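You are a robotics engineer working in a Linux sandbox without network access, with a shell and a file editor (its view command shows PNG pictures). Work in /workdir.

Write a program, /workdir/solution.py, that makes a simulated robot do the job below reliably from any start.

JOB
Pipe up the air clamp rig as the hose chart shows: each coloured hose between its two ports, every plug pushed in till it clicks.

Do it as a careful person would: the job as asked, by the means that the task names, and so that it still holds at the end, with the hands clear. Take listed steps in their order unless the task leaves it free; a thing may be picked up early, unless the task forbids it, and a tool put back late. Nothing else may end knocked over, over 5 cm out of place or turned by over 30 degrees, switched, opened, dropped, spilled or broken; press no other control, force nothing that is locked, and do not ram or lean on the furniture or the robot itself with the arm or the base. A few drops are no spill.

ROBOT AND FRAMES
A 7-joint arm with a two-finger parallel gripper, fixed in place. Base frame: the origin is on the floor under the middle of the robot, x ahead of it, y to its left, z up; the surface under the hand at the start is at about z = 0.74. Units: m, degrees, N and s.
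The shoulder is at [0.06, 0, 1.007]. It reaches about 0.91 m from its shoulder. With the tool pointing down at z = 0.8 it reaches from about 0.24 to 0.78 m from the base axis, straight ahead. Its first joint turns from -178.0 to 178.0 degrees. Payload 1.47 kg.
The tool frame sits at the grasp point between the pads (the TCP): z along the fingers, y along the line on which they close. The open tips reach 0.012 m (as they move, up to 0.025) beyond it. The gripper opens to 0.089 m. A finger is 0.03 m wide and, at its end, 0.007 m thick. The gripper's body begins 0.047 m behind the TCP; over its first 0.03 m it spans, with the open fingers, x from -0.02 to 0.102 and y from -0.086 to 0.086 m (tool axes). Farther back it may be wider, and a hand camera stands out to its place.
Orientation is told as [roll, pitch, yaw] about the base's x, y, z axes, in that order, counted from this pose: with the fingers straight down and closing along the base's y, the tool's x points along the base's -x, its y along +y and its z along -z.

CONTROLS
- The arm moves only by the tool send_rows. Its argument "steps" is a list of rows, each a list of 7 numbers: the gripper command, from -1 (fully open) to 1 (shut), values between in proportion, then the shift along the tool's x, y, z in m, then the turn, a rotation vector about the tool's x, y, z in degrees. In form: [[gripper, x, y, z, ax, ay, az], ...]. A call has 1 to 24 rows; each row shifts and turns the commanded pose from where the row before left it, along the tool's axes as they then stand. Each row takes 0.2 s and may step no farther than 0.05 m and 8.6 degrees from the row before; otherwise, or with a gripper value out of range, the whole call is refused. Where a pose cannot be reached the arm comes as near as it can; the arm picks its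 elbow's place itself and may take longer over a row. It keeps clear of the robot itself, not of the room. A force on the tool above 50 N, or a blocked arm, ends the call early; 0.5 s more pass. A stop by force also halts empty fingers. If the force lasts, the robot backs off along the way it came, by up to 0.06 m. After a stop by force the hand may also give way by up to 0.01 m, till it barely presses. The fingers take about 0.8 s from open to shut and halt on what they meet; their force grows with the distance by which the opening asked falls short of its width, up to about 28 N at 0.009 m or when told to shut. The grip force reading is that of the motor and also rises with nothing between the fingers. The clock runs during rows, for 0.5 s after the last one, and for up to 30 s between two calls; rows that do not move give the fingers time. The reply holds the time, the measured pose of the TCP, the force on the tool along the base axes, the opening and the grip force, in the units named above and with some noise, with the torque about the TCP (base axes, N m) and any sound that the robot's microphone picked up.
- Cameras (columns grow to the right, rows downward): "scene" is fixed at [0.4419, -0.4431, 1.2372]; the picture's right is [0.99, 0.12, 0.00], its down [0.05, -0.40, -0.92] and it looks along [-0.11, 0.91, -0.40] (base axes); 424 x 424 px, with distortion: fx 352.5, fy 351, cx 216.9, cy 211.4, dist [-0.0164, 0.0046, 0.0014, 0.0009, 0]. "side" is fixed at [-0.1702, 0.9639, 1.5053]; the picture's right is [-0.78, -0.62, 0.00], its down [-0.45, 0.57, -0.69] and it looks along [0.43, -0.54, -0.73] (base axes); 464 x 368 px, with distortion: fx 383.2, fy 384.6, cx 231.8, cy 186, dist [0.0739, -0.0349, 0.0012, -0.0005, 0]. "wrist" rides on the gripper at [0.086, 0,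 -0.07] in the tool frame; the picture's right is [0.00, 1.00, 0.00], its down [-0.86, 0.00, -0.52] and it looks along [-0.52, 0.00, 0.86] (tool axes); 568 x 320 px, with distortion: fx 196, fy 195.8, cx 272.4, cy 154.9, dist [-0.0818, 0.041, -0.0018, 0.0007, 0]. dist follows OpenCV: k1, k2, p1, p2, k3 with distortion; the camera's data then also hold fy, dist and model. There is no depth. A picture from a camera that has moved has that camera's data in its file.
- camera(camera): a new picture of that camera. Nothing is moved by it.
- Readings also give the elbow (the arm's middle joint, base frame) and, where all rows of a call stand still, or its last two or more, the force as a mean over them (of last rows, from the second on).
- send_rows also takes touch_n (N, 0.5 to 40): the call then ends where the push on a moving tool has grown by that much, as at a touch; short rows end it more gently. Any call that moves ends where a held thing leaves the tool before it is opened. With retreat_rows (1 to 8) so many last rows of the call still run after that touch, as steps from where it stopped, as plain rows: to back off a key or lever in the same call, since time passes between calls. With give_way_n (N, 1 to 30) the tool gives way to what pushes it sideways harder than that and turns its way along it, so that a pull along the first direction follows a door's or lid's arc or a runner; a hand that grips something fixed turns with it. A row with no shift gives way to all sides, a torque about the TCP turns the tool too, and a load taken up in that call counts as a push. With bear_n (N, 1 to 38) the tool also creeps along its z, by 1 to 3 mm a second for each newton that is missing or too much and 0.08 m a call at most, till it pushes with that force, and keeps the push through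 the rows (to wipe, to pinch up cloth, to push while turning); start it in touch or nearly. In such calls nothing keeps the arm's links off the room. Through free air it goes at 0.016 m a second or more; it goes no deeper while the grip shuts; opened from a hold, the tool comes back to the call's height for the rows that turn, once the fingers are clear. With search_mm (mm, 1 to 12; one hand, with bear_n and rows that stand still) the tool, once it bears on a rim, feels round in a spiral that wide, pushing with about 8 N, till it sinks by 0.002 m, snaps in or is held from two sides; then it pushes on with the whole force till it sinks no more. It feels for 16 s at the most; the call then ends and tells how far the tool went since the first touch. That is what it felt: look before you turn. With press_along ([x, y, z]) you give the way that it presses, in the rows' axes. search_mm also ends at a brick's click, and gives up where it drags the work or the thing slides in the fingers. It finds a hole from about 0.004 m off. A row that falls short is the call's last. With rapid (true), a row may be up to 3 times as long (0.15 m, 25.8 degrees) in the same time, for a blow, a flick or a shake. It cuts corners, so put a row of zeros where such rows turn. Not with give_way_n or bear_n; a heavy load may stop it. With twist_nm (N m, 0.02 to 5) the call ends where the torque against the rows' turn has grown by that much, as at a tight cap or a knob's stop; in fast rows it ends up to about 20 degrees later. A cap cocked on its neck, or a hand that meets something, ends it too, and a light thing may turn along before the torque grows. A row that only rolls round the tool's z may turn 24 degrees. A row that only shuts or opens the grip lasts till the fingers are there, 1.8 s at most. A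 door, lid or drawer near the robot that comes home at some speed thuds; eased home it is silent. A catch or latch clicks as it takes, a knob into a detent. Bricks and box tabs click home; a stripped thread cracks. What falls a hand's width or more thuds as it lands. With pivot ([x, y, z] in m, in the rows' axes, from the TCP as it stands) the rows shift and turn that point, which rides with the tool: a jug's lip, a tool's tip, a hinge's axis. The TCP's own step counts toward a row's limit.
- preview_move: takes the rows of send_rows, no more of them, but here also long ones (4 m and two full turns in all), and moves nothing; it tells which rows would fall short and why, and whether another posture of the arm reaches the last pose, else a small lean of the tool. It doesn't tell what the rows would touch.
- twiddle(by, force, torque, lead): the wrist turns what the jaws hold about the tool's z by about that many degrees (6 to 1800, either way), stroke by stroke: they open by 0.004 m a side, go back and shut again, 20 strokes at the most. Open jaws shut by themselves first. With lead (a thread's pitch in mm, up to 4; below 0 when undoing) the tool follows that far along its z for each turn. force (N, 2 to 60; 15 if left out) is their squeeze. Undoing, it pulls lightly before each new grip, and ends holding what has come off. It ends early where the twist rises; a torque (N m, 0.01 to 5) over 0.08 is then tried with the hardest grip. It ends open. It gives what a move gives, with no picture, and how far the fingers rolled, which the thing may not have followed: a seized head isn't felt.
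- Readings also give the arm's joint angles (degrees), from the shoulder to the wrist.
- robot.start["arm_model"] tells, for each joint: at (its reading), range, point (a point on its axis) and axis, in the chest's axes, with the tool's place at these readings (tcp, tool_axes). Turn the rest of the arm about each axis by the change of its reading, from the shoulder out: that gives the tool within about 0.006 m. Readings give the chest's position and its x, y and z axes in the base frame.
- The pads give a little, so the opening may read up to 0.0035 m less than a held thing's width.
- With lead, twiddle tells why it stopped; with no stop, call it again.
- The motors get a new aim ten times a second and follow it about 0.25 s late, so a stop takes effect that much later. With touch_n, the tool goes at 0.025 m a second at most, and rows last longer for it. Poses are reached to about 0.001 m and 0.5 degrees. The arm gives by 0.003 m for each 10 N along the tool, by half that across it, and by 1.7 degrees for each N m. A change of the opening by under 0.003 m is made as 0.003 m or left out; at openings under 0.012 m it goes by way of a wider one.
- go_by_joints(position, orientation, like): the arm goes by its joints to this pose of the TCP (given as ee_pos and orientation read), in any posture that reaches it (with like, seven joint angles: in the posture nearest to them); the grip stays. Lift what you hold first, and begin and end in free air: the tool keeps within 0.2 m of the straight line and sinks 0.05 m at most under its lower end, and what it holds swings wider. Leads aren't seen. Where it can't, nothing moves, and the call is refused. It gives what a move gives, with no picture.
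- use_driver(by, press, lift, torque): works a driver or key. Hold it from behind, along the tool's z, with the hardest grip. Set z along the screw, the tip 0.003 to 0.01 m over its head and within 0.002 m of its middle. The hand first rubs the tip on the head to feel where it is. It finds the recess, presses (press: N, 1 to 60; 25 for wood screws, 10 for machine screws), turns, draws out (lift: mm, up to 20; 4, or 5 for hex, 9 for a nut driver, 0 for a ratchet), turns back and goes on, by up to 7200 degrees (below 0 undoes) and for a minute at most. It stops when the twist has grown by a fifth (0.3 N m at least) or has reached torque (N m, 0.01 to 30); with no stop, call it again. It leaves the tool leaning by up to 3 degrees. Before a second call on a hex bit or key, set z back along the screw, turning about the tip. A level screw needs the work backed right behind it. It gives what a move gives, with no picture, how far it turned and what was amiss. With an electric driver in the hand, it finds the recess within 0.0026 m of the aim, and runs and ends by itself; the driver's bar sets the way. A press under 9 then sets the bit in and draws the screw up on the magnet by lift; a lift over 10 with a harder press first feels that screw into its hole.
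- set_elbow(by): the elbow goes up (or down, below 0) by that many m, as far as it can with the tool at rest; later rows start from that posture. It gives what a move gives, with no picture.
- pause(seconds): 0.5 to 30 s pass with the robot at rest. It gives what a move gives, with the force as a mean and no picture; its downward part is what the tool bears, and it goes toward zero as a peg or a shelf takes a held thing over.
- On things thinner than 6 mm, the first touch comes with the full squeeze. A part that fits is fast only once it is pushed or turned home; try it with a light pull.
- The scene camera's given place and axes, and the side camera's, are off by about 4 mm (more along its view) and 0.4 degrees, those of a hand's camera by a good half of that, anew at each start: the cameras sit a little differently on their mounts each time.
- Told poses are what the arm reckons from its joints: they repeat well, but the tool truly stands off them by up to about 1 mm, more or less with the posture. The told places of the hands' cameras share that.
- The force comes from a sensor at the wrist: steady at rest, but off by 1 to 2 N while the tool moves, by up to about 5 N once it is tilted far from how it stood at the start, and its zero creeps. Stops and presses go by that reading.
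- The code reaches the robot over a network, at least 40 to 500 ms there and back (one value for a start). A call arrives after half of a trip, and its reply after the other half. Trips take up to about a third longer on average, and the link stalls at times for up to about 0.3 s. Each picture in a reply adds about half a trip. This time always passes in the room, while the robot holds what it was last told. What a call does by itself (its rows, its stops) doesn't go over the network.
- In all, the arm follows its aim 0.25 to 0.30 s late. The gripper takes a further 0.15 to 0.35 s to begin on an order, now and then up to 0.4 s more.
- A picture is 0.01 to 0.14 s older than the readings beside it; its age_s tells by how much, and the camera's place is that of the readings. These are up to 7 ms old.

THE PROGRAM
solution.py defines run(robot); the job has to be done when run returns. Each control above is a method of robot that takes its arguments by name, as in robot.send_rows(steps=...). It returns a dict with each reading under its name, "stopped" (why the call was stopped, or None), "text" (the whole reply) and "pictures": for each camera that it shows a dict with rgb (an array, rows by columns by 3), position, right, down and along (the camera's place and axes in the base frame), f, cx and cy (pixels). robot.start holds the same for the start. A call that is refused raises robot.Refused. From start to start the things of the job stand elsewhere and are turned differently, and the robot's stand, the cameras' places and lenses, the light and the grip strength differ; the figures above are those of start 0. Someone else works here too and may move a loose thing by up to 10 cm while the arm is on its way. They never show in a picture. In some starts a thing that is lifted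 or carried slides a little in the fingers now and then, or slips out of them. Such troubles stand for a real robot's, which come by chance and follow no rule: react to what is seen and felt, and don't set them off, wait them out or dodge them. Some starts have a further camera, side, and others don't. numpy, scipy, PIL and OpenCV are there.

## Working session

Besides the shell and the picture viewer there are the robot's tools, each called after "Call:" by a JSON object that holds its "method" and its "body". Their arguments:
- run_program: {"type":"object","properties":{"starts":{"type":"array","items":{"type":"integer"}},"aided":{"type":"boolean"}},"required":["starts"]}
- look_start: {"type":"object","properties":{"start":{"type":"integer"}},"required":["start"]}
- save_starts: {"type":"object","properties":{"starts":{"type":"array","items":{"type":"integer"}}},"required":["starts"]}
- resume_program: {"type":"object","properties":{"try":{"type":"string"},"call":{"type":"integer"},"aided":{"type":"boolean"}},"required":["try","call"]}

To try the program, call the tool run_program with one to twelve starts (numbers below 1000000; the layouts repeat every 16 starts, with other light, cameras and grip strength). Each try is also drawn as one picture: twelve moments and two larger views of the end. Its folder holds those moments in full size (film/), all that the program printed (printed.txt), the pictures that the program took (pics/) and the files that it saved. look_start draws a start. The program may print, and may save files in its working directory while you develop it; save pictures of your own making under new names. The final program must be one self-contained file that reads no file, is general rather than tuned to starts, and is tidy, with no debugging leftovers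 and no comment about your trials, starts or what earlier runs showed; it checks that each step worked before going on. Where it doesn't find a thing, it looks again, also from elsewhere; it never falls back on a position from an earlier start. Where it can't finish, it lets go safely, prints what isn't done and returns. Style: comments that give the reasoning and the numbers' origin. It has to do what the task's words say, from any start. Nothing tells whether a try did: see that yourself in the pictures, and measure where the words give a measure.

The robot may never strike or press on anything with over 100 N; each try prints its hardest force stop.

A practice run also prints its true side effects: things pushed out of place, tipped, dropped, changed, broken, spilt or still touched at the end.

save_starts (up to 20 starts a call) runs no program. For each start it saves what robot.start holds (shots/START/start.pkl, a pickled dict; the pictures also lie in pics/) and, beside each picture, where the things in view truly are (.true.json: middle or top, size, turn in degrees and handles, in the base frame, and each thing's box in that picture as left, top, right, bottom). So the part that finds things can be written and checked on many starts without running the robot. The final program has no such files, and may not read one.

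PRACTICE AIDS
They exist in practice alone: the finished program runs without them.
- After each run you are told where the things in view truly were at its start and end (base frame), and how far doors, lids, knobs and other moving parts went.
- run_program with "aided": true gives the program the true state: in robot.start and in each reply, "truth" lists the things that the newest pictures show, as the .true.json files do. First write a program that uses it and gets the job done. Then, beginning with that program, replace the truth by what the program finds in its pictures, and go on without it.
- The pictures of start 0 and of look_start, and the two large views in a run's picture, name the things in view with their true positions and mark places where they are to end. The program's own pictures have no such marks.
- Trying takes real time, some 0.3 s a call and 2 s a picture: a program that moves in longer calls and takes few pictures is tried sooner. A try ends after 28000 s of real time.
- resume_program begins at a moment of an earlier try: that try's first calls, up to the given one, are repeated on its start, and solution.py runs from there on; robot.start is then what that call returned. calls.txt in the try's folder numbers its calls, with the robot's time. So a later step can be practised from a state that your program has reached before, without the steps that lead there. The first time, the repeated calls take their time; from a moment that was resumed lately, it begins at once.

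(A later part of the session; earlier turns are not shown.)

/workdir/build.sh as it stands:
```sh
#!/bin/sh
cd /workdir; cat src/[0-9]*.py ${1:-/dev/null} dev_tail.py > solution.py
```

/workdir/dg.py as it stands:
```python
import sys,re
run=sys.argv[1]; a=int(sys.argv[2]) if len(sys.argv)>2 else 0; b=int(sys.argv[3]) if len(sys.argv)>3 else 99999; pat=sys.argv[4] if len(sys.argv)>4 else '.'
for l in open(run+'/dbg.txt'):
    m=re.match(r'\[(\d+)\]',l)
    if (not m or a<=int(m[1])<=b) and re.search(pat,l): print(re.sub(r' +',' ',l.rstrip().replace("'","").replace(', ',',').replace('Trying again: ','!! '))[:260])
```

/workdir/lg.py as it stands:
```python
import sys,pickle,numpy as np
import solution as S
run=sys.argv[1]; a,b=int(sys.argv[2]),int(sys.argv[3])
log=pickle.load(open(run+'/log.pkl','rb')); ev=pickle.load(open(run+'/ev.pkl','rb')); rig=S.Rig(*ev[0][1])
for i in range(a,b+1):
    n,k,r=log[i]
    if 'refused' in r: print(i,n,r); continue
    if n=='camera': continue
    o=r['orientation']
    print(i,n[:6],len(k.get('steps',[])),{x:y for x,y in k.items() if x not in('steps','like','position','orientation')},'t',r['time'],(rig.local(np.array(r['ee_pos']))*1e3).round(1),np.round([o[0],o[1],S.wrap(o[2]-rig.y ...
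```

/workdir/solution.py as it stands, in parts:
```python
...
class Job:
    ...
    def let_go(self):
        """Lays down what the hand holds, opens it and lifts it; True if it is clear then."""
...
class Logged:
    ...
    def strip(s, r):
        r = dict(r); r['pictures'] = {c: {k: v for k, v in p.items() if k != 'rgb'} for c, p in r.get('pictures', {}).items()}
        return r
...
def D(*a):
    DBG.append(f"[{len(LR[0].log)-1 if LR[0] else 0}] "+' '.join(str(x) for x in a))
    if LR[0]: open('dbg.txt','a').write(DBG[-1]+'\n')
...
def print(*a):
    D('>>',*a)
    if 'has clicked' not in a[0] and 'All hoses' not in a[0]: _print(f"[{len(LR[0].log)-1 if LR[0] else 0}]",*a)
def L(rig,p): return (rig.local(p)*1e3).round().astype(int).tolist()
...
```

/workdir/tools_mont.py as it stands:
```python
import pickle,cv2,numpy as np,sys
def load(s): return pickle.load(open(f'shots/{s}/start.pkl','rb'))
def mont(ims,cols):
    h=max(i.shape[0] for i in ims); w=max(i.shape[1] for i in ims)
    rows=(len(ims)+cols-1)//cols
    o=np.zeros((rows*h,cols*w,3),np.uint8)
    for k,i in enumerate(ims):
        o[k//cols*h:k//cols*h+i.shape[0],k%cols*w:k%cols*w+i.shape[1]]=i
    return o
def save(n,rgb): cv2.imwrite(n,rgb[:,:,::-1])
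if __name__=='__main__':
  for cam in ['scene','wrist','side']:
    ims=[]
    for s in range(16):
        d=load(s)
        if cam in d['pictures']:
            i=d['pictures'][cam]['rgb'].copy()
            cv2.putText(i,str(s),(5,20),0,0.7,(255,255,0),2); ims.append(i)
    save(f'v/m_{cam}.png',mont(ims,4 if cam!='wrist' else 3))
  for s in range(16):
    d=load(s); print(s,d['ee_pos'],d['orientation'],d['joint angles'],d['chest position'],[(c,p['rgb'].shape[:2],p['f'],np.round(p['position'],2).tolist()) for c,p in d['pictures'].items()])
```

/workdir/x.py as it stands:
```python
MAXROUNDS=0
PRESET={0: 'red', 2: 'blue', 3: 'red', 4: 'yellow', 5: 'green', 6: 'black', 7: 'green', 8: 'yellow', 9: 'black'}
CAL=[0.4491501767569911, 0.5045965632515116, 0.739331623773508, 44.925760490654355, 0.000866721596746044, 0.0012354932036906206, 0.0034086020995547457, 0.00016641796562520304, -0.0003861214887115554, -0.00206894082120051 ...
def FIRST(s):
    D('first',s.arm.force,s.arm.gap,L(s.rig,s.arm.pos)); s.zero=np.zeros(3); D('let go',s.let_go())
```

```bash
cd /workdir; cut -c1-200 runs/031_start54/dbg.txt; python3 lg.py runs/031_start54 0 14 | cut -c1-110; ls runs | sed -n '/^02[0-6]/p' | tr '\n' ' '; for r in runs/022_* runs/023_*; do echo $r; grep -E "^(PRESET|CAL|MAXR|def FIRST)" -A1 $r/solution.py | cut -c1-250 | head -12; head -2 $r/calls.txt; done
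```

```text
[0] first [ 2.8 -1.1  0.8] 0.015 [-261, -155, 33]
[2]   give way [-262, -154, 88] [ 2.   1.7 -0.6]
[8]     to [-246, -147, 87] [ 0.3 -0.8  0.5]
[10] let go True
[32] SURVEY t=1188 mem=253 cpu=7 blue [-267, -147, 7] y60 r-1 MISSING []
0 start 0 {} t 1149.2 [-261.5 -154.5   32.7] [-0.2 -0.2 37.7] F [2.8 1.2 0.8] gap 0.015 28.0 J [86, 37, -6, 99
1 send_r 1 {} t 1150.5 [-263.2 -156.    32.9] [-0.1 -0.2 37.7] F [2.2 0.7 0.6] gap 0.0241 0.6 J [86, 37, -5, 9
2 send_r 4 {'touch_n': 3} t 1153.8 [-262.2 -154.2   87.6] [-0.1 -0.3 37.7] F [ 2.   1.7 -0.6] gap 0.0245 2.1 J
3 send_r 3 {} t 1155.0 [-260.8 -153.9   88. ] [-0.1 -0.3 37.8] F [ 1.6  1.5 -0.7] gap 0.0241 1.2 J [89, 32, -1
4 send_r 3 {} t 1156.3 [-258.4 -151.9   87. ] [-0.1 -0.2 37.7] F [ 1.1  0.5 -0.2] gap 0.0241 0.9 J [88, 32, -1
5 send_r 3 {} t 1158.4 [-256.1 -151.    87.6] [-0.1 -0.2 37.7] F [ 0.5  0.3 -0.2] gap 0.0241 0.2 J [88, 32, -1
6 send_r 2 {'touch_n': 4} t 1159.8 [-245.6 -146.9   87.1] [-0.1 -0.2 37.7] F [ 0.1 -0.4  0. ] gap 0.0234 0.0 J
7 send_r 1 {} t 1161.0 [-245.7 -146.9   87.2] [-0.1 -0.2 37.7] F [ 0.3 -0.6  0.3] gap 0.0476 0.0 J [88, 31, -1
8 send_r 1 {} t 1162.3 [-245.7 -146.8   87.1] [-0.1 -0.2 37.7] F [ 0.3 -0.8  0.5] gap 0.0234 0.1 J [88, 31, -1
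9 send_r 2 {'touch_n': 3} t 1164.3 [-245.3 -146.5  115.5] [-0.1 -0.2 37.7] F [-0.1 -0.9  0.3] gap 0.0234 0.1 J
10 send_r 2 {'touch_n': 3} t 1166.6 [-245.3 -146.2  149.5] [ 0.1  0.2 37.7] F [ 0.2 -0.8  0.5] gap 0.0234 0.1 
11 send_r 1 {} t 1167.5 [-245.3 -146.4  149.2] [ 0.1  0.2 37.7] F [ 0.1 -0.8  0.4] gap 0.0234 0.0 J [88, 27, -
12 send_r 3 {} t 1168.9 [-320.3 -160.5  170.4] [-0.1 -0.1 48.6] F [ 0.  -0.6  0.5] gap 0.0234 0.1 J [90, 32, -
14 send_r 6 {} t 1171.0 [-159.4 -159.8  169.7] [ 0.1 -0.1 35.1] F [ 0.1 -0.8  0.6] gap 0.0234 0.0 J [84, 15, -
020_start24 021_start17 021_start20 021_start22 021_start26 021_start27 021_start31 022_start22 023_start20 024_start26 025_start26 026_start26 runs/022_start22
MAXROUNDS=1
PRESET={4: 'yellow', 9: 'black', 6: 'black', 0: 'red', 8: 'yellow', 3: 'red'}
CAL=[0.4492376686946058, 0.5055645713240454, 0.7388968658231212, 44.983085609525915, -0.0004961457775292616, 0.0005375063320325102, -0.0008067324181709339, 0.0005195054200878093, -0.004704776642907781, 0.001188976471774176]
def FIRST(s): s.let_go()
import pickle, traceback, time as _time
--
MAXROUNDS=int(globals().get('MAXROUNDS',99))
class Enough(BaseException): pass
1 1.5 s go_by_joints
2 2.9 s send_rows
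runs/023_start20
MAXROUNDS=0
PRESET={9: 'black', 6: 'black', 8: 'yellow', 4: 'yellow', 3: 'red', 1: 'blue', 2: 'blue', 0: 'red'}
CAL=[0.4485445586240354, 0.5066123199403099, 0.7390976292225191, 45.06719315218132, -0.0015917669447001294, -0.0007677261130285451, -0.00235462686334925, 0.0025902701274726756, 0.0013248778562173276, 0.0018616319396928575]
def FIRST(s): s.let_go()
import pickle, traceback, time as _time
--
MAXROUNDS=int(globals().get('MAXROUNDS',99))
class Enough(BaseException): pass
1 1.2 s go_by_joints
2 2.7 s send_rows
```

```bash
cd /workdir && for r in 022_start22 023_start20; do python3 - $r <<'E'
import sys,pickle
r=sys.argv[1]; log=pickle.load(open(f'runs/{r}/log.pkl','rb')); n=len(open(f'runs/{r}/calls.txt').read().strip().split('\n')); print(r,n-(len(log)-1),log[0][2]['time'])
E
done
grep -E "^(PRESET|CAL)" runs/022_start22/solution.py > x22.py; grep -E "^(PRESET|CAL)" runs/023_start20/solution.py > x20.py
for f in x22.py x20.py; do cat >> $f <<'E'
MAXROUNDS=0
def FIRST(s):
    D('first',s.arm.force,s.arm.gap,L(s.rig,s.arm.pos)); s.zero=np.zeros(3); D('let go',s.let_go())
E
done; ./build.sh x22.py
```

```text
022_start22 450 620.4
023_start20 646 934.7
```

Call:
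{"method": "resume_program", "body": {"try": "021_start22", "call": 450, "aided": true}}

```text
start 22: the program ran to its end; ended at 664 s after 31 calls; force stops 0; side effects: none; picture: runs/032_start22/film.png
truly, at the start (base frame, m): blue air hose middle [0.097, 0.667, 0.744]; blue hose plug middle [0.165, 0.774, 0.747], turned -54.0 degrees; blue hose plug middle [0.22, 0.7, 0.747], turned -54.0 degrees; red air hose middle [0.237, 0.338, 0.744]; red hose plug middle [0.282, 0.455, 0.747], turned -42.0 degrees; red hose plug middle [0.351, 0.396, 0.748], turned -43.0 degrees; yellow air hose middle [0.374, 0.364, 0.744]; yellow hose plug middle [0.355, 0.49, 0.747], turned -13.0 degrees; yellow hose plug middle [0.445, 0.469, 0.747], turned -13.0 degrees; green air hose middle [0.409, 0.284, 0.746]; green hose plug middle [0.479, 0.384, 0.748], turned -56.0 degrees; green hose plug middle [0.529, 0.325, 0.747], turned -51.0 degrees; black air hose middle [0.494, 0.066, 0.744]; black hose plug middle [0.493, 0.192, 0.747], turned -21.0 degrees; black hose plug middle [0.579, 0.16, 0.747], turned -21.0 degrees
truly, at the end (base frame, m): blue air hose middle [0.097, 0.667, 0.744]; blue hose plug middle [0.165, 0.774, 0.747], turned -54.0 degrees; blue hose plug middle [0.22, 0.7, 0.747], turned -54.0 degrees; red air hose middle [0.245, 0.556, 0.768]; red hose plug middle [0.224, 0.718, 0.785], turned -44.0 degrees; red hose plug middle [0.407, 0.535, 0.785], turned -45.0 degrees; yellow air hose middle [0.455, 0.339, 0.77]; yellow hose plug middle [0.443, 0.499, 0.785], turned -43.0 degrees; yellow hose plug middle [0.615, 0.326, 0.785], turned -47.0 degrees; green air hose middle [0.394, 0.283, 0.744]; green hose plug middle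 [0.451, 0.389, 0.747], turned -54.0 degrees; green hose plug middle [0.523, 0.324, 0.747], turned -55.0 degrees; black air hose middle [0.537, 0.265, 0.767]; black hose plug middle [0.513, 0.428, 0.785], turned -44.0 degrees; black hose plug middle [0.7, 0.241, 0.785], turned -46.0 degrees; hose chart middle [0.651, 0.596, 0.873], turned -53.0 degrees
clicks 0 pokes 0 real 39
```

```bash
cd /workdir; cut -c1-200 runs/032_start22/dbg.txt; ./build.sh x20.py
```

```text
[0] first [1.4 2.8 0.2] 0.0053 [72, -148, 33]
[2]   give way [74, -148, 84] [ 0.5  2.8 -1. ]
[7]     to [79, -133, 83] [-0.4 -0.2 -0.1]
[9] let go True
[30] SURVEY t=654 mem=245 cpu=7 blue [-300, -32, 7] y-9 r1 | blue [-391, -18, 7] y-9 r0 | green [179, -83, 7] y-10 r0 | green [83, -88, 7] y-9 r-0 MISSING []
```

Call:
{"method": "resume_program", "body": {"try": "021_start20", "call": 646, "aided": true}}

```text
start 20: the program ran to its end; ended at 988 s after 37 calls; force stops 0; side effects: none; picture: runs/033_start20/film.png
truly, at the start (base frame, m): blue air hose middle [0.252, 0.534, 0.744]; blue hose plug middle [0.23, 0.659, 0.747], turned -11.0 degrees; blue hose plug middle [0.32, 0.641, 0.747], turned -11.0 degrees; red air hose middle [0.183, 0.384, 0.744]; red hose plug middle [0.222, 0.504, 0.748], turned -39.0 degrees; red hose plug middle [0.294, 0.447, 0.747], turned -39.0 degrees; yellow air hose middle [0.394, 0.283, 0.744]; yellow hose plug middle [0.441, 0.402, 0.747], turned -42.0 degrees; yellow hose plug middle [0.508, 0.339, 0.747], turned -43.0 degrees; green air hose middle [0.37, 0.32, 0.746]; green hose plug middle [0.406, 0.441, 0.747], turned -38.0 degrees; green hose plug middle [0.479, 0.386, 0.747], turned -39.0 degrees; black air hose middle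 [0.569, 0.121, 0.744]; black hose plug middle [0.546, 0.245, 0.747], turned -11.0 degrees; black hose plug middle [0.636, 0.229, 0.747], turned -11.0 degrees
truly, at the end (base frame, m): blue air hose middle [0.239, 0.541, 0.765]; blue hose plug middle [0.29, 0.651, 0.785], turned -45.0 degrees; blue hose plug middle [0.371, 0.57, 0.785], turned -46.0 degrees; red air hose middle [0.245, 0.555, 0.769]; red hose plug middle [0.223, 0.718, 0.785], turned -44.0 degrees; red hose plug middle [0.407, 0.535, 0.785], turned -46.0 degrees; yellow air hose middle [0.454, 0.344, 0.763]; yellow hose plug middle [0.442, 0.499, 0.785], turned -45.0 degrees; yellow hose plug middle [0.615, 0.326, 0.785], turned -47.0 degrees; green air hose middle [0.341, 0.338, 0.747]; green hose plug middle [0.355, 0.462, 0.747], turned -25.0 degrees; green hose plug middle [0.414, 0.433, 0.748], turned -15.0 degrees; black air hose middle [0.537, 0.265, 0.769]; black hose plug middle [0.514, 0.428, 0.785], turned -44.0 degrees; black hose plug middle [0.7, 0.241, 0.785], turned -47.0 degrees; hose chart middle [0.565, 0.673, 0.873], turned -48.0 degrees
clicks 0 pokes 0 real 63
```

```bash
cd /workdir; cut -c1-200 runs/033_start20/dbg.txt
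```

```text
[0] first [ 3.6 -0.6  1.6] 0.0048 [24, -132, 33]
[2]   give way [25, -133, 81] [ 3.3  2.2 -0.4]
[11]     to [50, -122, 82] [-0.3  0.7  1.4]
[13] let go True
[36] SURVEY t=978 mem=249 cpu=7 green [-33, -104, 7] y20 r0 | green [30, -82, 8] y29 r-5 MISSING []
```

```bash
cd /workdir && echo "MAXROUNDS=60" > x.py && ./build.sh x.py && python3 -c "import solution; print('ok')" && cat src/[0-9]*.py > final.py && awk 'length>100{print FILENAME": "FNR": "length}' src/*.py
sed -n '/def withdraw/,/def push/p' src/60_job.py
```

```text
ok
    def withdraw(self):
        """Lifts the open hand out from among the hoses; False if one keeps holding on to it.

        A finished hose is stiff in its own plane. If it presses on a finger, friction takes it
        up with the hand, and as it swings up it draws tight and kinks. So the hand gives way to
        any drag, which lets the hose fall, before it goes on."""
        rig, arm = self.rig, self.arm
        for _ in range(15):
            along, inward, up = rig.local(arm.pos)
            # Under 0.11 m, a sideways move could brush a seated plug with the tips.
            if up < 0.11:
                arm.shift((up - 0.115) / -arm.axes[2, 2] * arm.axes[:, 2], touch_n=3)
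            else:
                arm.move(rig.point(along, min(inward, -0.05), max(up, CLEAR)), touch_n=3)
            # The hand's tilt alone changes the reading by up to 1.5 N.
            if np.linalg.norm(arm.force - self.zero) > 2.0:
                self.give_way()
            elif up >= 0.11 and not arm.reply["stopped"]:
                return True
        return False

    def give_way(self):
        """Goes along with a sideways push till it lets up, and on till the hand is free of it."""
        arm, way = self.arm, self.rig.inward  # which slackens any finished hose
        for _ in range(6):
            push = (arm.force - self.zero) * [1, 1, 0]
            if np.linalg.norm(push) < 1.0:
                break
            way = unit(push)
            arm.nudge(0.003 * way)
        # Under 0.08 m there may be a seated plug between the fingers, with 9 mm of play.
        if self.rig.local(arm.pos)[2] < 0.08:
            arm.shift(0.003 * way, touch_n=4)
            return
        arm.shift(0.012 * way, touch_n=4)
        # A hose that runs aslant between the fingers stays wedged unless they part for a moment.
        arm.set_gap(PARTED + 0.024)
        arm.set_gap(PARTED)

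    def push(self, tare, first, enough):
```

Call:
{"method": "run_program", "body": {"starts": [56,57,58,59,60,61,62,71], "aided": true}}

```text
start 56: the program ran to its end; ended at 1368 s after 853 calls; force stops 0; side effects: none; picture: runs/034_start56/film.png
truly, at the start (base frame, m): blue air hose middle [0.06, 0.709, 0.744]; blue hose plug middle [0.167, 0.778, 0.747], turned -78.0 degrees; blue hose plug middle [0.186, 0.688, 0.747], turned -78.0 degrees; red air hose middle [0.138, 0.498, 0.744]; red hose plug middle [0.237, 0.577, 0.747], turned -73.0 degrees; red hose plug middle [0.264, 0.49, 0.747], turned -72.0 degrees; yellow air hose middle [0.364, 0.318, 0.744]; yellow hose plug middle [0.336, 0.441, 0.747], turned -9.0 degrees; yellow hose plug middle [0.427, 0.429, 0.747], turned -9.0 degrees; green air hose middle [0.343, 0.212, 0.746]; green hose plug middle [0.389, 0.33, 0.748], turned -42.0 degrees; green hose plug middle [0.462, 0.262, 0.747], turned -49.0 degrees; black air hose middle [0.564, 0.118, 0.744]; black hose plug middle [0.594, 0.241, 0.747], turned -35.0 degrees; black hose plug middle [0.67, 0.189, 0.747], turned -35.0 degrees
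truly, at the end (base frame, m): blue air hose middle [0.25, 0.528, 0.765]; blue hose plug middle [0.291, 0.651, 0.785], turned -45.0 degrees; blue hose plug middle [0.372, 0.57, 0.785], turned -45.0 degrees; red air hose middle [0.245, 0.556, 0.766]; red hose plug middle [0.224, 0.718, 0.785], turned -44.0 degrees; red hose plug middle [0.407, 0.535, 0.785], turned -46.0 degrees; yellow air hose middle [0.455, 0.339, 0.772]; yellow hose plug middle [0.443, 0.499, 0.785], turned -45.0 degrees; yellow hose plug middle [0.616, 0.326, 0.785], turned -46.0 degrees; green air hose middle [0.443, 0.336, 0.764]; green hose plug middle [0.478, 0.464, 0.785], turned -45.0 degrees; green hose plug middle [0.57, 0.372, 0.785], turned -46.0 degrees; black air hose middle [0.537, 0.265, 0.767]; black hose plug middle [0.513, 0.428, 0.785], turned -45.0 degrees; black hose plug middle [0.7, 0.241, 0.785], turned -46.0 degrees; hose chart middle [0.589, 0.698, 0.873], turned -44.0 degrees
draw draw draw draw draw clicks 10 pokes 12 real 1350

start 57: the program ran to its end; ended at 967 s after 706 calls; force stops 0; side effects: none; picture: runs/034_start57/film.png
truly, at the start (base frame, m): blue air hose middle [0.054, 0.499, 0.744]; blue hose plug middle [0.076, 0.624, 0.747], turned -31.0 degrees; blue hose plug middle [0.155, 0.577, 0.747], turned -31.0 degrees; red air hose middle [0.201, 0.345, 0.744]; red hose plug middle [0.261, 0.457, 0.747], turned -49.0 degrees; red hose plug middle [0.321, 0.387, 0.747], turned -49.0 degrees; yellow air hose middle [0.438, 0.31, 0.746]; yellow hose plug middle [0.49, 0.427, 0.747], turned -46.0 degrees; yellow hose plug middle [0.562, 0.353, 0.747], turned -50.0 degrees; green air hose middle [0.416, 0.305, 0.744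]; green hose plug middle [0.424, 0.428, 0.747], turned -27.0 degrees; green hose plug middle [0.511, 0.396, 0.747], turned -29.0 degrees; black air hose middle [0.677, 0.188, 0.744]; black hose plug middle [0.702, 0.313, 0.747], turned -33.0 degrees; black hose plug middle [0.779, 0.263, 0.747], turned -33.0 degrees
truly, at the end (base frame, m): blue air hose middle [0.249, 0.529, 0.766]; blue hose plug middle [0.29, 0.651, 0.785], turned -45.0 degrees; blue hose plug middle [0.371, 0.569, 0.785], turned -45.0 degrees; red air hose middle [0.245, 0.556, 0.766]; red hose plug middle [0.224, 0.718, 0.785], turned -44.0 degrees; red hose plug middle [0.407, 0.535, 0.785], turned -46.0 degrees; yellow air hose middle [0.455, 0.339, 0.771]; yellow hose plug middle [0.443, 0.499, 0.785], turned -43.0 degrees; yellow hose plug middle [0.615, 0.326, 0.785], turned -47.0 degrees; green air hose middle [0.442, 0.338, 0.764]; green hose plug middle [0.478, 0.464, 0.785], turned -45.0 degrees; green hose plug middle [0.57, 0.372, 0.785], turned -45.0 degrees; black air hose middle [0.536, 0.264, 0.773]; black hose plug middle [0.513, 0.428, 0.785], turned -44.0 degrees; black hose plug middle [0.7, 0.241, 0.784], turned -46.0 degrees
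draw [575] Trying again: something is under the fingers.
clicks 10 pokes 12 real 1003

start 58: the program ran to its end; ended at 1065 s after 682 calls; force stops 0; side effects: none; picture: runs/034_start58/film.png
truly, at the start (base frame, m): blue air hose middle [0.043, 0.548, 0.744]; blue hose plug middle [0.059, 0.674, 0.747], turned -29.0 degrees; blue hose plug middle [0.14, 0.63, 0.747], turned -29.0 degrees; red air hose middle [0.168, 0.452, 0.744]; red hose plug middle [0.257, 0.542, 0.747], turned -66.0 degrees; red hose plug middle [0.294, 0.458, 0.747], turned -66.0 degrees; yellow air hose middle [0.288, 0.363, 0.744]; yellow hose plug middle [0.394, 0.432, 0.747], turned -78.0 degrees; yellow hose plug middle [0.413, 0.342, 0.747], turned -78.0 degrees; green air hose middle [0.544, 0.23, 0.744]; green hose plug middle [0.581, 0.351, 0.747], turned -38.0 degrees; green hose plug middle [0.653, 0.294, 0.747], turned -38.0 degrees; black air hose middle [0.433, 0.161, 0.745]; black hose plug middle [0.545, 0.226, 0.748], turned -79.0 degrees; black hose plug middle [0.556, 0.131, 0.747], turned -82.0 degrees; hose chart middle [0.542, 0.702, 0.873], turned -53.0 degrees
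truly, at the end (base frame, m): blue air hose middle [0.25, 0.529, 0.765]; blue hose plug middle [0.291, 0.651, 0.785], turned -45.0 degrees; blue hose plug middle [0.372, 0.57, 0.785], turned -45.0 degrees; red air hose middle [0.245, 0.556, 0.766]; red hose plug middle [0.224, 0.718, 0.785], turned -44.0 degrees; red hose plug middle [0.407, 0.535, 0.785], turned -46.0 degrees; yellow air hose middle [0.455, 0.337, 0.779]; yellow hose plug middle [0.442, 0.498, 0.785], turned -43.0 degrees; yellow hose plug middle [0.615, 0.326, 0.785], turned -47.0 degrees; green air hose middle [0.444, 0.336, 0.764]; green hose plug middle [0.478, 0.464, 0.785], turned -45.0 degrees; green hose plug middle [0.57, 0.372, 0.785], turned -45.0 degrees; black air hose middle [0.536, 0.264, 0.772]; black hose plug middle [0.514, 0.428, 0.785], turned -44.0 degrees; black hose plug middle [0.7, 0.241, 0.785], turned -46.0 degrees
draw clicks 10 pokes 11 real 1052

start 59: the program ran to its end; ended at 1148 s after 786 calls; force stops 0; side effects: none; picture: runs/034_start59/film.png
truly, at the start (base frame, m): blue air hose middle [0.113, 0.669, 0.744]; blue hose plug middle [0.185, 0.773, 0.747], turned -56.0 degrees; blue hose plug middle [0.237, 0.697, 0.747], turned -56.0 degrees; red air hose middle [0.216, 0.453, 0.744]; red hose plug middle [0.226, 0.58, 0.747], turned -26.0 degrees; red hose plug middle [0.309, 0.54, 0.747], turned -26.0 degrees; yellow air hose middle [0.344, 0.333, 0.744]; yellow hose plug middle [0.312, 0.455, 0.747], turned -9.0 degrees; yellow hose plug middle [0.405, 0.445, 0.747], turned -6.0 degrees; green air hose middle [0.303, 0.246, 0.745]; green hose plug middle [0.355, 0.357, 0.748], turned -48.0 degrees; green hose plug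 middle [0.419, 0.301, 0.747], turned -45.0 degrees; black air hose middle [0.493, 0.186, 0.744]; black hose plug middle [0.603, 0.251, 0.747], turned -81.0 degrees; black hose plug middle [0.618, 0.16, 0.747], turned -80.0 degrees
truly, at the end (base frame, m): blue air hose middle [0.25, 0.528, 0.765]; blue hose plug middle [0.291, 0.651, 0.785], turned -45.0 degrees; blue hose plug middle [0.372, 0.57, 0.785], turned -45.0 degrees; red air hose middle [0.245, 0.556, 0.766]; red hose plug middle [0.224, 0.718, 0.785], turned -44.0 degrees; red hose plug middle [0.407, 0.535, 0.785], turned -46.0 degrees; yellow air hose middle [0.457, 0.339, 0.768]; yellow hose plug middle [0.443, 0.499, 0.785], turned -44.0 degrees; yellow hose plug middle [0.616, 0.326, 0.785], turned -45.0 degrees; green air hose middle [0.445, 0.335, 0.764]; green hose plug middle [0.478, 0.464, 0.785], turned -45.0 degrees; green hose plug middle [0.57, 0.372, 0.785], turned -45.0 degrees; black air hose middle [0.536, 0.264, 0.773]; black hose plug middle [0.514, 0.428, 0.785], turned -43.0 degrees; black hose plug middle [0.7, 0.241, 0.785], turned -47.0 degrees; hose chart middle [0.518, 0.727, 0.873], turned -60.0 degrees
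draw [454] Trying again: the hose has caught on something.
draw [488] Trying again: the hose has caught on something.
draw draw draw clicks 10 pokes 10 real 1163

start 60: the program ran to its end; ended at 1530 s after 1061 calls; force stops 0; side effects: none; picture: runs/034_start60/film.png
truly, at the start (base frame, m): blue air hose middle [0.063, 0.495, 0.744]; blue hose plug middle [0.043, 0.62, 0.747], turned -12.0 degrees; blue hose plug middle [0.133, 0.601, 0.747], turned -12.0 degrees; red air hose middle [0.238, 0.297, 0.744]; red hose plug middle [0.242, 0.424, 0.748], turned -23.0 degrees; red hose plug middle [0.314, 0.391, 0.747], turned -17.0 degrees; yellow air hose middle [0.265, 0.457, 0.744]; yellow hose plug middle [0.323, 0.57, 0.747], turned -48.0 degrees; yellow hose plug middle [0.384, 0.501, 0.747], turned -49.0 degrees; green air hose middle [0.417, 0.283, 0.744]; green hose plug middle [0.498, 0.38, 0.747], turned -61.0 degrees; green hose plug middle [0.542, 0.299, 0.747], turned -61.0 degrees; black air hose middle [0.592, 0.172, 0.744]; black hose plug middle [0.674, 0.269, 0.747], turned -62.0 degrees; black hose plug middle [0.718, 0.188, 0.747], turned -62.0 degrees
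truly, at the end (base frame, m): blue air hose middle [0.255, 0.524, 0.764]; blue hose plug middle [0.291, 0.651, 0.785], turned -45.0 degrees; blue hose plug middle [0.372, 0.57, 0.785], turned -45.0 degrees; red air hose middle [0.248, 0.561, 0.781]; red hose plug middle [0.407, 0.535, 0.785], turned -45.0 degrees; red hose plug middle [0.224, 0.718, 0.785], turned -43.0 degrees; yellow air hose middle [0.455, 0.34, 0.771]; yellow hose plug middle [0.443, 0.499, 0.785], turned -44.0 degrees; yellow hose plug middle [0.616, 0.326, 0.785], turned -46.0 degrees; green air hose middle [0.445, 0.335, 0.764]; green hose plug middle [0.478, 0.464, 0.785], turned -44.0 degrees; green hose plug middle [0.57, 0.372, 0.785], turned -45.0 degrees; black air hose middle [0.536, 0.263, 0.775]; black hose plug middle [0.514, 0.428, 0.785], turned -44.0 degrees; black hose plug middle [0.701, 0.241, 0.785], turned -46.0 degrees; hose chart middle [0.521, 0.754, 0.873], turned -44.0 degrees
[152] Trying again: no click at EJECTOR 3.
[232] Trying again: the hose slipped out.
draw [631] Trying again: something is under the fingers.
draw [658] Trying again: something is under the fingers.
draw draw [776] Trying again: something is under the fingers.
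[811] Trying again: something is under the fingers.
draw draw draw clicks 10 pokes 11 real 1552

start 61: the program ran to its end; ended at 1269 s after 859 calls; force stops 0; side effects: none; picture: runs/034_start61/film.png
truly, at the start (base frame, m): blue air hose middle [-0.011, 0.665, 0.744]; blue hose plug middle [0.095, 0.734, 0.747], turned -78.0 degrees; blue hose plug middle [0.114, 0.645, 0.747], turned -78.0 degrees; red air hose middle [0.15, 0.598, 0.744]; red hose plug middle [0.255, 0.673, 0.747], turned -78.0 degrees; red hose plug middle [0.274, 0.583, 0.747], turned -78.0 degrees; yellow air hose middle [0.303, 0.393, 0.744]; yellow hose plug middle [0.374, 0.498, 0.747], turned -55.0 degrees; yellow hose plug middle [0.426, 0.422, 0.747], turned -55.0 degrees; green air hose middle [0.317, 0.263, 0.745]; green hose plug middle [0.334, 0.389, 0.748], turned -28.0 degrees; green hose plug middle [0.414, 0.345, 0.747], turned -29.0 degrees; black air hose middle [0.523, 0.184, 0.744]; black hose plug middle [0.613, 0.274, 0.747], turned -66.0 degrees; black hose plug middle [0.65, 0.19, 0.747], turned -66.0 degrees
truly, at the end (base frame, m): blue air hose middle [0.25, 0.529, 0.765]; blue hose plug middle [0.291, 0.651, 0.785], turned -45.0 degrees; blue hose plug middle [0.372, 0.57, 0.785], turned -45.0 degrees; red air hose middle [0.246, 0.555, 0.766]; red hose plug middle [0.224, 0.718, 0.785], turned -44.0 degrees; red hose plug middle [0.407, 0.535, 0.785], turned -46.0 degrees; yellow air hose middle [0.456, 0.339, 0.769]; yellow hose plug middle [0.443, 0.499, 0.785], turned -43.0 degrees; yellow hose plug middle [0.615, 0.326, 0.785], turned -47.0 degrees; green air hose middle [0.442, 0.337, 0.766]; green hose plug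 middle [0.478, 0.464, 0.785], turned -45.0 degrees; green hose plug middle [0.57, 0.372, 0.785], turned -45.0 degrees; black air hose middle [0.537, 0.265, 0.766]; black hose plug middle [0.514, 0.428, 0.785], turned -44.0 degrees; black hose plug middle [0.7, 0.241, 0.785], turned -47.0 degrees; hose chart middle [0.529, 0.691, 0.873], turned -43.0 degrees
[370] Trying again: no click at CLAMP 1.
draw draw draw draw draw draw [774] Trying again: the hose has caught on something.
clicks 10 pokes 10 real 1335

start 62: the program ran to its end; ended at 1132 s after 634 calls; force stops 0; side effects: none; picture: runs/034_start62/film.png
truly, at the start (base frame, m): blue air hose middle [-0.013, 0.59, 0.744]; blue hose plug middle [0.089, 0.665, 0.747], turned -75.0 degrees; blue hose plug middle [0.113, 0.576, 0.747], turned -75.0 degrees; red air hose middle [0.169, 0.528, 0.744]; red hose plug middle [0.204, 0.65, 0.747], turned -37.0 degrees; red hose plug middle [0.277, 0.594, 0.747], turned -37.0 degrees; yellow air hose middle [0.269, 0.358, 0.744]; yellow hose plug middle [0.305, 0.479, 0.747], turned -38.0 degrees; yellow hose plug middle [0.378, 0.423, 0.747], turned -38.0 degrees; green air hose middle [0.444, 0.303, 0.744]; green hose plug middle [0.467, 0.428, 0.747], turned -32.0 degrees; green hose plug middle [0.545, 0.38, 0.747], turned -32.0 degrees; black air hose middle [0.641, 0.091, 0.744]; black hose plug middle [0.641, 0.218, 0.747], turned -21.0 degrees; black hose plug middle [0.726, 0.185, 0.747], turned -21.0 degrees
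truly, at the end (base frame, m): blue air hose middle [0.25, 0.529, 0.765]; blue hose plug middle [0.291, 0.651, 0.785], turned -45.0 degrees; blue hose plug middle [0.372, 0.57, 0.785], turned -45.0 degrees; red air hose middle [0.245, 0.556, 0.766]; red hose plug middle [0.224, 0.718, 0.785], turned -44.0 degrees; red hose plug middle [0.407, 0.535, 0.785], turned -45.0 degrees; yellow air hose middle [0.455, 0.339, 0.773]; yellow hose plug middle [0.443, 0.499, 0.785], turned -44.0 degrees; yellow hose plug middle [0.615, 0.326, 0.785], turned -47.0 degrees; green air hose middle [0.444, 0.336, 0.763]; green hose plug middle [0.478, 0.464, 0.785], turned -45.0 degrees; green hose plug middle [0.57, 0.372, 0.785], turned -45.0 degrees; black air hose middle [0.536, 0.265, 0.77]; black hose plug middle [0.514, 0.428, 0.785], turned -44.0 degrees; black hose plug middle [0.7, 0.241, 0.785], turned -46.0 degrees; hose chart middle [0.691, 0.605, 0.873], turned -42.0 degrees
clicks 10 pokes 11 real 1020

start 71: the program ran to its end; ended at 1581 s after 1000 calls; force stops 0; side effects: none; picture: runs/034_start71/film.png
truly, at the start (base frame, m): blue air hose middle [0.073, 0.422, 0.743]; blue hose plug middle [0.114, 0.542, 0.747], turned -40.0 degrees; blue hose plug middle [0.184, 0.483, 0.747], turned -40.0 degrees; red air hose middle [0.155, 0.609, 0.744]; red hose plug middle [0.244, 0.683, 0.747], turned -72.0 degrees; red hose plug middle [0.272, 0.595, 0.747], turned -72.0 degrees; yellow air hose middle [0.241, 0.409, 0.744]; yellow hose plug middle [0.347, 0.479, 0.747], turned -78.0 degrees; yellow hose plug middle [0.366, 0.389, 0.747], turned -78.0 degrees; green air hose middle [0.392, 0.282, 0.744]; green hose plug middle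 [0.465, 0.393, 0.747], turned -53.0 degrees; green hose plug middle [0.516, 0.303, 0.747], turned -56.0 degrees; black air hose middle [0.378, 0.203, 0.746]; black hose plug middle [0.471, 0.292, 0.748], turned -66.0 degrees; black hose plug middle [0.504, 0.203, 0.747], turned -68.0 degrees
truly, at the end (base frame, m): blue air hose middle [0.249, 0.529, 0.767]; blue hose plug middle [0.29, 0.651, 0.785], turned -45.0 degrees; blue hose plug middle [0.371, 0.569, 0.785], turned -45.0 degrees; red air hose middle [0.249, 0.558, 0.77]; red hose plug middle [0.223, 0.717, 0.785], turned -43.0 degrees; red hose plug middle [0.407, 0.535, 0.785], turned -47.0 degrees; yellow air hose middle [0.456, 0.339, 0.771]; yellow hose plug middle [0.443, 0.499, 0.785], turned -43.0 degrees; yellow hose plug middle [0.615, 0.326, 0.785], turned -47.0 degrees; green air hose middle [0.443, 0.336, 0.764]; green hose plug middle [0.478, 0.464, 0.785], turned -45.0 degrees; green hose plug middle [0.57, 0.372, 0.785], turned -45.0 degrees; black air hose middle [0.536, 0.265, 0.774]; black hose plug middle [0.513, 0.428, 0.785], turned -45.0 degrees; black hose plug middle [0.7, 0.241, 0.785], turned -46.0 degrees; hose chart middle [0.682, 0.576, 0.873], turned -40.0 degrees
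[298] Trying again: the plug doesn't find the bore.
[325] The blue plug is not in CLAMP 2.
[449] Trying again: the fingers hold more than the plug.
[606] Trying again: the hose slipped out.
draw [801] Trying again: the plug has shifted in the fingers.
[829] The black plug is not in VALVE P.
[849] Trying again: the plug's nut doesn't show where it should.
draw clicks 10 pokes 21 real 1611
```

```bash
cd /workdir; grep -h "give way" -A1 runs/034_*/dbg.txt | cut -c1-90 | head -20; echo; python3 dg.py runs/034_start71 240 330 '.' | cut -c1-170; echo; python3 dg.py runs/034_start71 760 850 'hold|poke|PIPE|close|take|>>' | cut -c1-170
```

```text
[594]   give way [38, -106, 113] [ 0.5  2.1 -2.1]
[598]     to [42, -93, 113] [ 0.1 -0.  -0.3]

[240] poke tip [-35.1 0.3 18.4] pitch 1.4 0.8@8 0.9@13 1.0@18
[247] poke tip [-35.3 0.4 18.6] pitch 1.4 1.2@8 1.4@14 1.5@17
[254] poke tip [-35.3 0.8 18.4] pitch 1.4 1.1@8 1.2@13 1.4@17
[261] poke tip [-35.4 0.6 19.5] pitch 1.4 1.3@8 1.3@14 1.5@17
[268] poke tip [-35.5 0.6 19.7] pitch 1.4 1.3@9 1.4@13 1.6@17
[275] poke tip [-35.5 0.7 20. ] pitch 1.4 1.3@6 1.4@12 1.5@17
[282] poke tip [-35.5 0.8 19.9] pitch 1.4 1.4@8 1.6@13 1.6@18
[289] poke tip [-35.5 1.3 18.1] pitch 1.4 1.4@6 1.5@12 1.7@17
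[296] poke tip [-35.5 1. 20. ] pitch 1.4 1.5@7 1.6@14 1.7@19
[298] >> !! the plug doesnt find the bore.
[325] >> The blue plug is not in CLAMP 2.
[325] SURVEY t=501 mem=277 cpu=39 blue [-252,-230,7] y8 r1 | blue [-136,-192,7] y-1 r1 | yellow [79,-52,6] y-6 r-0 | green [189,-103,7] y-12 r-0 | green [90,-76,7] y-8 r1
[325] options [(blue,1,16.0),(blue,2,4.3),(yellow,8,15.7),(green,7,45.3),(green,5,152.2),(black,9,42.8),(black,6,148.1)] best 4.3
[325] PIPE blue [-136,-192,7] y-1 r1 -> VALVE A [0.0,0.0,0.0]

[781] PIPE black [159,-99,25] y50 r-4 -> VALVE P [0.3,-1.0,0.0]
[788] close black [160,-101,26] y51 r-9 moved [ 1.1 -1.4 1.4] ERR [ 0. -1.6 1.1] 2 -6
[788] take [164,-104,42] y51 ro0 p0 gap27 bite9.0 in25
[793] taken gap 0.0157 [-0.5 -0.2 0.5] j5 3.8
[801] hold True [ 1. 0.4 19.3] rise 0.7 TRUE [ 6. -0.5 16.2] 1
[801] >> !! the plug has shifted in the fingers.
[829] >> The black plug is not in VALVE P.
[829] PIPE black [166,-109,31] y50 r5 -> VALVE P [0.3,-1.0,0.0]
[836] close black [166,-110,32] y52 r7 moved [ 0.6 -0.8 1.5] ERR [-0.1 -1.1 1.7] 3 -1
[836] take [171,-114,47] y52 ro0 p-7 gap21 bite9.0 in25
[841] taken gap 0.0151 [-0.1 0.6 0.6] j5 13.8
[849] hold False [ 2.2 0. 16.6] rise 2.4 TRUE [ 6.8 -0.4 23.1] -8
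[849] >> !! the plugs nut doesnt show where it should.
```

```bash
cd /workdir && python3 dg.py runs/034_start60 560 1000 'SURVEY|DRAW|PIPE|take |>>' | cut -c1-150
```

```text
[576] >> The black hose has clicked into REGULATOR OUT.
[602] SURVEY t=817 mem=280 cpu=80 red [80,-137,20] y-4 r-2 | red [71,-172,7] y41 r-0 MISSING []
[625] SURVEY t=847 mem=352 cpu=91 red [80,-138,20] y-5 r-4 | red [71,-172,7] y41 r-0 MISSING []
[625] DRAW [74,-206,26] y-11 ro0 p0 gap12 bite8.4 in0 [ 4. -40. 0.] -49 0
[628] take [74,-206,26] y-11 ro0 p0 gap12 bite8.4 in0
[631] >> !! something is under the fingers.
[654] SURVEY t=904 mem=352 cpu=100 red [86,-140,19] y-7 r-2 | red [74,-173,8] y41 r1 MISSING []
[654] DRAW [77,-209,26] y-13 ro0 p0 gap18 bite8.4 in0 [-17. -36. 0.] -49 0
[655] take [77,-209,26] y-13 ro0 p0 gap18 bite8.4 in0
[658] >> !! something is under the fingers.
[681] SURVEY t=946 mem=352 cpu=109 red [88,-142,19] y-8 r-3 | red [75,-173,8] y40 r1 MISSING []
[703] SURVEY t=975 mem=352 cpu=120 red [87,-142,19] y-8 r-4 | red [76,-175,9] y28 r-23 MISSING []
[703] DRAW [75,-232,26] y-9 ro0 p0 gap18 bite5.4 in0 [-53. -29. 0.] -38 0
[706] take [75,-232,26] y-9 ro0 p0 gap18 bite5.4 in0
[736] SURVEY t=1036 mem=352 cpu=130 red [64,-173,7] y3 r-1 | red [86,-197,13] y-49 r3 MISSING []
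[736] DRAW [42,-236,26] y-51 ro0 p0 gap18 bite2.4 in0 [-39. -7. 0.] 0 0
[737] take [42,-236,26] y-51 ro0 p0 gap18 bite2.4 in0
[766] SURVEY t=1084 mem=352 cpu=137 red [38,-182,7] y-6 r1 | red [52,-206,9] y-50 r-5 MISSING []
[766] PIPE red [38,-182,7] y-6 r1 -> CLAMP 1 [1.0,0.0,15.0]
[773] take [37,-186,26] y-6 ro0 p-0 gap27 bite5.9 in0
[776] >> !! something is under the fingers.
[799] SURVEY t=1126 mem=352 cpu=144 red [36,-181,7] y-4 r3 | red [51,-205,9] y-50 r-4 MISSING []
[799] PIPE red [36,-181,7] y-4 r3 -> CLAMP 1 [1.0,0.0,15.0]
[808] take [35,-186,26] y-3 ro0 p0 gap27 bite5.9 in0
[811] >> !! something is under the fingers.
[838] SURVEY t=1179 mem=352 cpu=152 red [35,-183,7] y-3 r3 | red [51,-208,9] y-50 r-4 MISSING []
[838] DRAW [7,-244,26] y-52 ro0 p0 gap18 bite2.4 in0 [-17. -36. 0.] 0 0
[839] take [7,-244,26] y-52 ro0 p0 gap18 bite2.4 in0
[868] SURVEY t=1227 mem=352 cpu=160 red [24,-210,7] y-5 r1 | red [37,-242,8] y-52 r-5 MISSING []
[868] PIPE red [24,-210,7] y-5 r1 -> CLAMP 1 [1.0,0.0,15.0]
[875] take [23,-215,26] y-6 ro0 p-0 gap27 bite5.8 in0
[900] >> The red hose has clicked into CLAMP 1.
[923] SURVEY t=1309 mem=352 cpu=168 MISSING [red]
[945] SURVEY t=1338 mem=357 cpu=178 red [-293,-48,46] y-43 r-1 MISSING []
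[945] DRAW [-364,-116,43] y-40 ro0 p0 gap18 bite9.0 in0 [-29. -28. 0.] 0 0
[946] take [-364,-116,43] y-40 ro0 p0 gap18 bite9.0 in0
[976] SURVEY t=1389 mem=357 cpu=186 red [-366,-17,7] y-12 r1 MISSING []
[976] DRAW [-378,-101,26] y-8 ro0 p0 gap18 bite2.4 in0 [ 33. -84. 0.] 0 0
[977] take [-378,-101,26] y-8 ro0 p0 gap18 bite2.4 in0
```

```bash
cd /workdir && python3 dg.py runs/034_start71 0 240 'fine|PIPE|close|take|hold|bore|poke' | cut -c1-170 | tail -14;  python3 dg.py runs/034_start71 330 1000 'PIPE|hold|bore|poke' | cut -c1-120 | head -30; python3 t20.py 034_start71:232 2>&1 | tail -3; cat t20.py | head -20
```

```text
[161] close red [-221,-54,7] y-2 r1 moved [-0.4 -0.6 0.7] ERR [-0.8 -1. -0.2] 0 1
[161] take [-222,-59,26] y-2 ro0 p-0 gap27 bite5.9 in0
[165] taken gap 0.0148 [ 0.6 0. -0.1] j5 -7.1
[173] hold True [-4.5 -0. 18.6] rise 1.0 TRUE [-4.5 -0.3 18.5] 0
[173] bore [-0.5 -0. 0.2]
[186] poke tip [-35. -0. 18.1] pitch 1.0 3.4@3 4.4@8 7.6@7 8.3@11 8.9@15 9.3@20 9.8@25 10.0@28 10.3@35 11.4@36 15.3@34 snap
[209] PIPE blue [-249,-234,7] y-4 r1 -> CLAMP 2 [0.0,0.0,0.0]
[216] close blue [-249,-235,7] y-4 r0 moved [-0.2 -1.1 0.2] ERR [-0.8 -0.6 0.8] 0 0
[216] take [-249,-239,26] y-4 ro0 p-0 gap27 bite5.9 in0
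[220] taken gap 0.0148 [0.4 0.6 0.2] j5 -9.7
[228] hold True [-4. 0.3 18.8] rise 1.4 TRUE [-4.8 -0.2 18.9] 0
[228] bore [-0.3 -0. -0. ]
[233] poke tip [-34.4 0.3 18.1] pitch 1.4 0.1@10 0.2@14 0.4@18
[240] poke tip [-35.1 0.3 18.4] pitch 1.4 0.8@8 0.9@13 1.0@18
[344] hold True [-4.9 0.3 19.7] rise 0.7 TRUE [-4.7 -0.2 20.1] 0
[344] bore [-0. -0. -0.]
[354] poke tip [-35.4 0.3 19.3] pitch 0.7 3.3@3 5.0@7 7.7@6 8.9@11 9.6@15 10.1@19 10.4@24 13.6@22 snap
[377] PIPE blue [-274,-203,7] y76 r-5 -> CLAMP 2 [13.1,-1.0,15.0]
[398] hold True [-4.6 -0.3 19.1] rise 1.1 TRUE [-5.8 -0.8 19.1] 0
[398] bore [-0.5 0. 0.1]
[410] poke tip [-35. -0.3 18.5] pitch 1.1 3.2@5 4.4@10 6.9@7 8.0@13 8.3@15 9.2@22 9.7@28 9.9@31 10.6@37 16.5@28 snap
[437] PIPE yellow [79,-52,7] y-5 r-0 -> EJECTOR 4 [0.7,-1.0,0.0]
[449] >> !! the fingers hold more than the plug.
[476] PIPE yellow [74,-46,6] y-5 r1 -> EJECTOR 4 [1.4,-1.0,0.0]
[497] hold True [-4.8 -0. 18.6] rise -0.1 TRUE [-4.8 -1.3 18.9] 0
[497] bore [-0.3 -0. 0.1]
[510] poke tip [-35.2 -0. 19.3] pitch -0.1 3.0@4 4.5@9 7.5@6 8.0@11 9.0@16 9.6@21 9.9@26 10.2@30 10.9@35 11.2@37 15.4@34
[534] PIPE black [249,-182,7] y-23 r0 -> REGULATOR OUT [0.4,-1.0,0.0]
[554] hold True [-5.6 0.2 18.2] rise -0.8 TRUE [-5.9 -1.2 19. ] 0
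[554] bore [-0.5 -0. 0.1]
[566] poke tip [-36.1 0.2 18.6] pitch -0.8 2.3@5 3.3@9 6.4@8 7.2@12 7.8@16 8.5@19 9.0@22 9.3@27 10.0@32 13.6@29 snap
[592] PIPE green [80,-94,7] y-11 r0 -> VALVE D [0.7,0.0,0.0]
[631] PIPE green [188,-103,7] y-15 r0 -> EJECTOR 3 [1.1,0.0,-15.0]
[653] hold True [-4.4 0.2 19.2] rise 1.6 TRUE [-5. -0.7 19.6] 0
[653] bore [ 0. -0. -0.3]
[665] poke tip [-34.8 0.2 18.4] pitch 1.6 2.6@5 4.4@10 7.0@7 7.9@12 8.4@19 8.8@23 9.4@29 9.7@34 10.9@36 15.5@30 snap
[692] PIPE green [64,-63,7] y18 r1 -> VALVE D [1.5,-1.0,15.0]
[713] hold True [-5.5 0. 18.1] rise 1.0 TRUE [-5.8 -0.4 18.2] 0
[713] bore [-0.3 0. -0.1]
[725] poke tip [-35.9 0. 17.6] pitch 1.0 3.5@4 4.5@9 7.7@7 8.3@11 9.2@16 9.5@21 9.7@25 10.5@30 11.1@35 15.2@30 snap
[781] PIPE black [159,-99,25] y50 r-4 -> VALVE P [0.3,-1.0,0.0]
[801] hold True [ 1. 0.4 19.3] rise 0.7 TRUE [ 6. -0.5 16.2] 1
[801] bore [-0. -0. -0.]
[829] PIPE black [166,-109,31] y50 r5 -> VALVE P [0.3,-1.0,0.0]
    p=R.log[int(call)][2]['pictures']['wrist']['rgb']
      ~~~~~~~~~~~~~~~~~~~~~~~~~~~~~~~^^^^^^^^^
KeyError: 'wrist'
import sys,numpy as np,cv2,solution as S,replay
from tools_mont import *
from sc import load_run
ims=[]
for a in sys.argv[1:]:
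    run,call=a.split(':'); ev,rig,mount,R=load_run('runs/'+run)
    p=R.log[int(call)][2]['pictures']['wrist']['rgb']
    i=cv2.resize(p[40:290,150:400],None,fx=2,fy=2,interpolation=cv2.INTER_CUBIC); cv2.putText(i,a,(5,15),0,0.5,(255,255,0),1); ims.append(i)
save('v/a.png',mont(ims,3))
```

```bash
cd /workdir && cat > t37.py <<'E'
import glob,re,numpy as np
n=0;first=0
for f in sorted(glob.glob('runs/02[178]_*/dbg.txt')+glob.glob('runs/034_*/dbg.txt')):
    seq=[];head=''
    def flush():
        global n,first
        if not seq: return
        n+=1
        if seq[0][1]: first+=1
        else: print(f.split('/')[1],head,' '.join('(%+.1f,%+.1f)%s'%(t[1]-seq[0][0][1],t[2]-seq[0][0][2],'IN' if ok else '') for t,ok in seq[:[o for _,o in seq+[(0,True)]].index(True)+1]))
    for l in open(f):
        if 'PIPE' in l: flush(); seq=[]; head=l.split('->')[1].strip()
        m=re.search(r'poke tip \[(.*?)\] pitch \S+ (.*)',l)
        if m:
            d=[float(x.split('@')[0]) for x in m[2].split() if '@' in x]
            seq.append((np.array(m[1].split(),float),max(d+[0])>5))
    flush()
print(n,first)
E
python3 t37.py
```

```text
027_start37 EJECTOR 3 [1.5, 0.0, -15.0] (+0.0,+0.0) (-0.2,+2.7)IN
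034_start58 VALVE B [0.0, 0.0, 0.0] (+0.0,+0.0) (+0.0,+0.4)IN
034_start71 CLAMP 2 [0.0, 0.0, 0.0] (+0.0,+0.0) (+0.0,+0.3) (+0.1,+0.5) (+0.5,+0.3) (+0.3,+1.4) (+0.3,+1.6) (+0.4,+1.9) (+0.5,+1.8) (+1.0,+0.0) (+0.7,+1.9)
289 286
```

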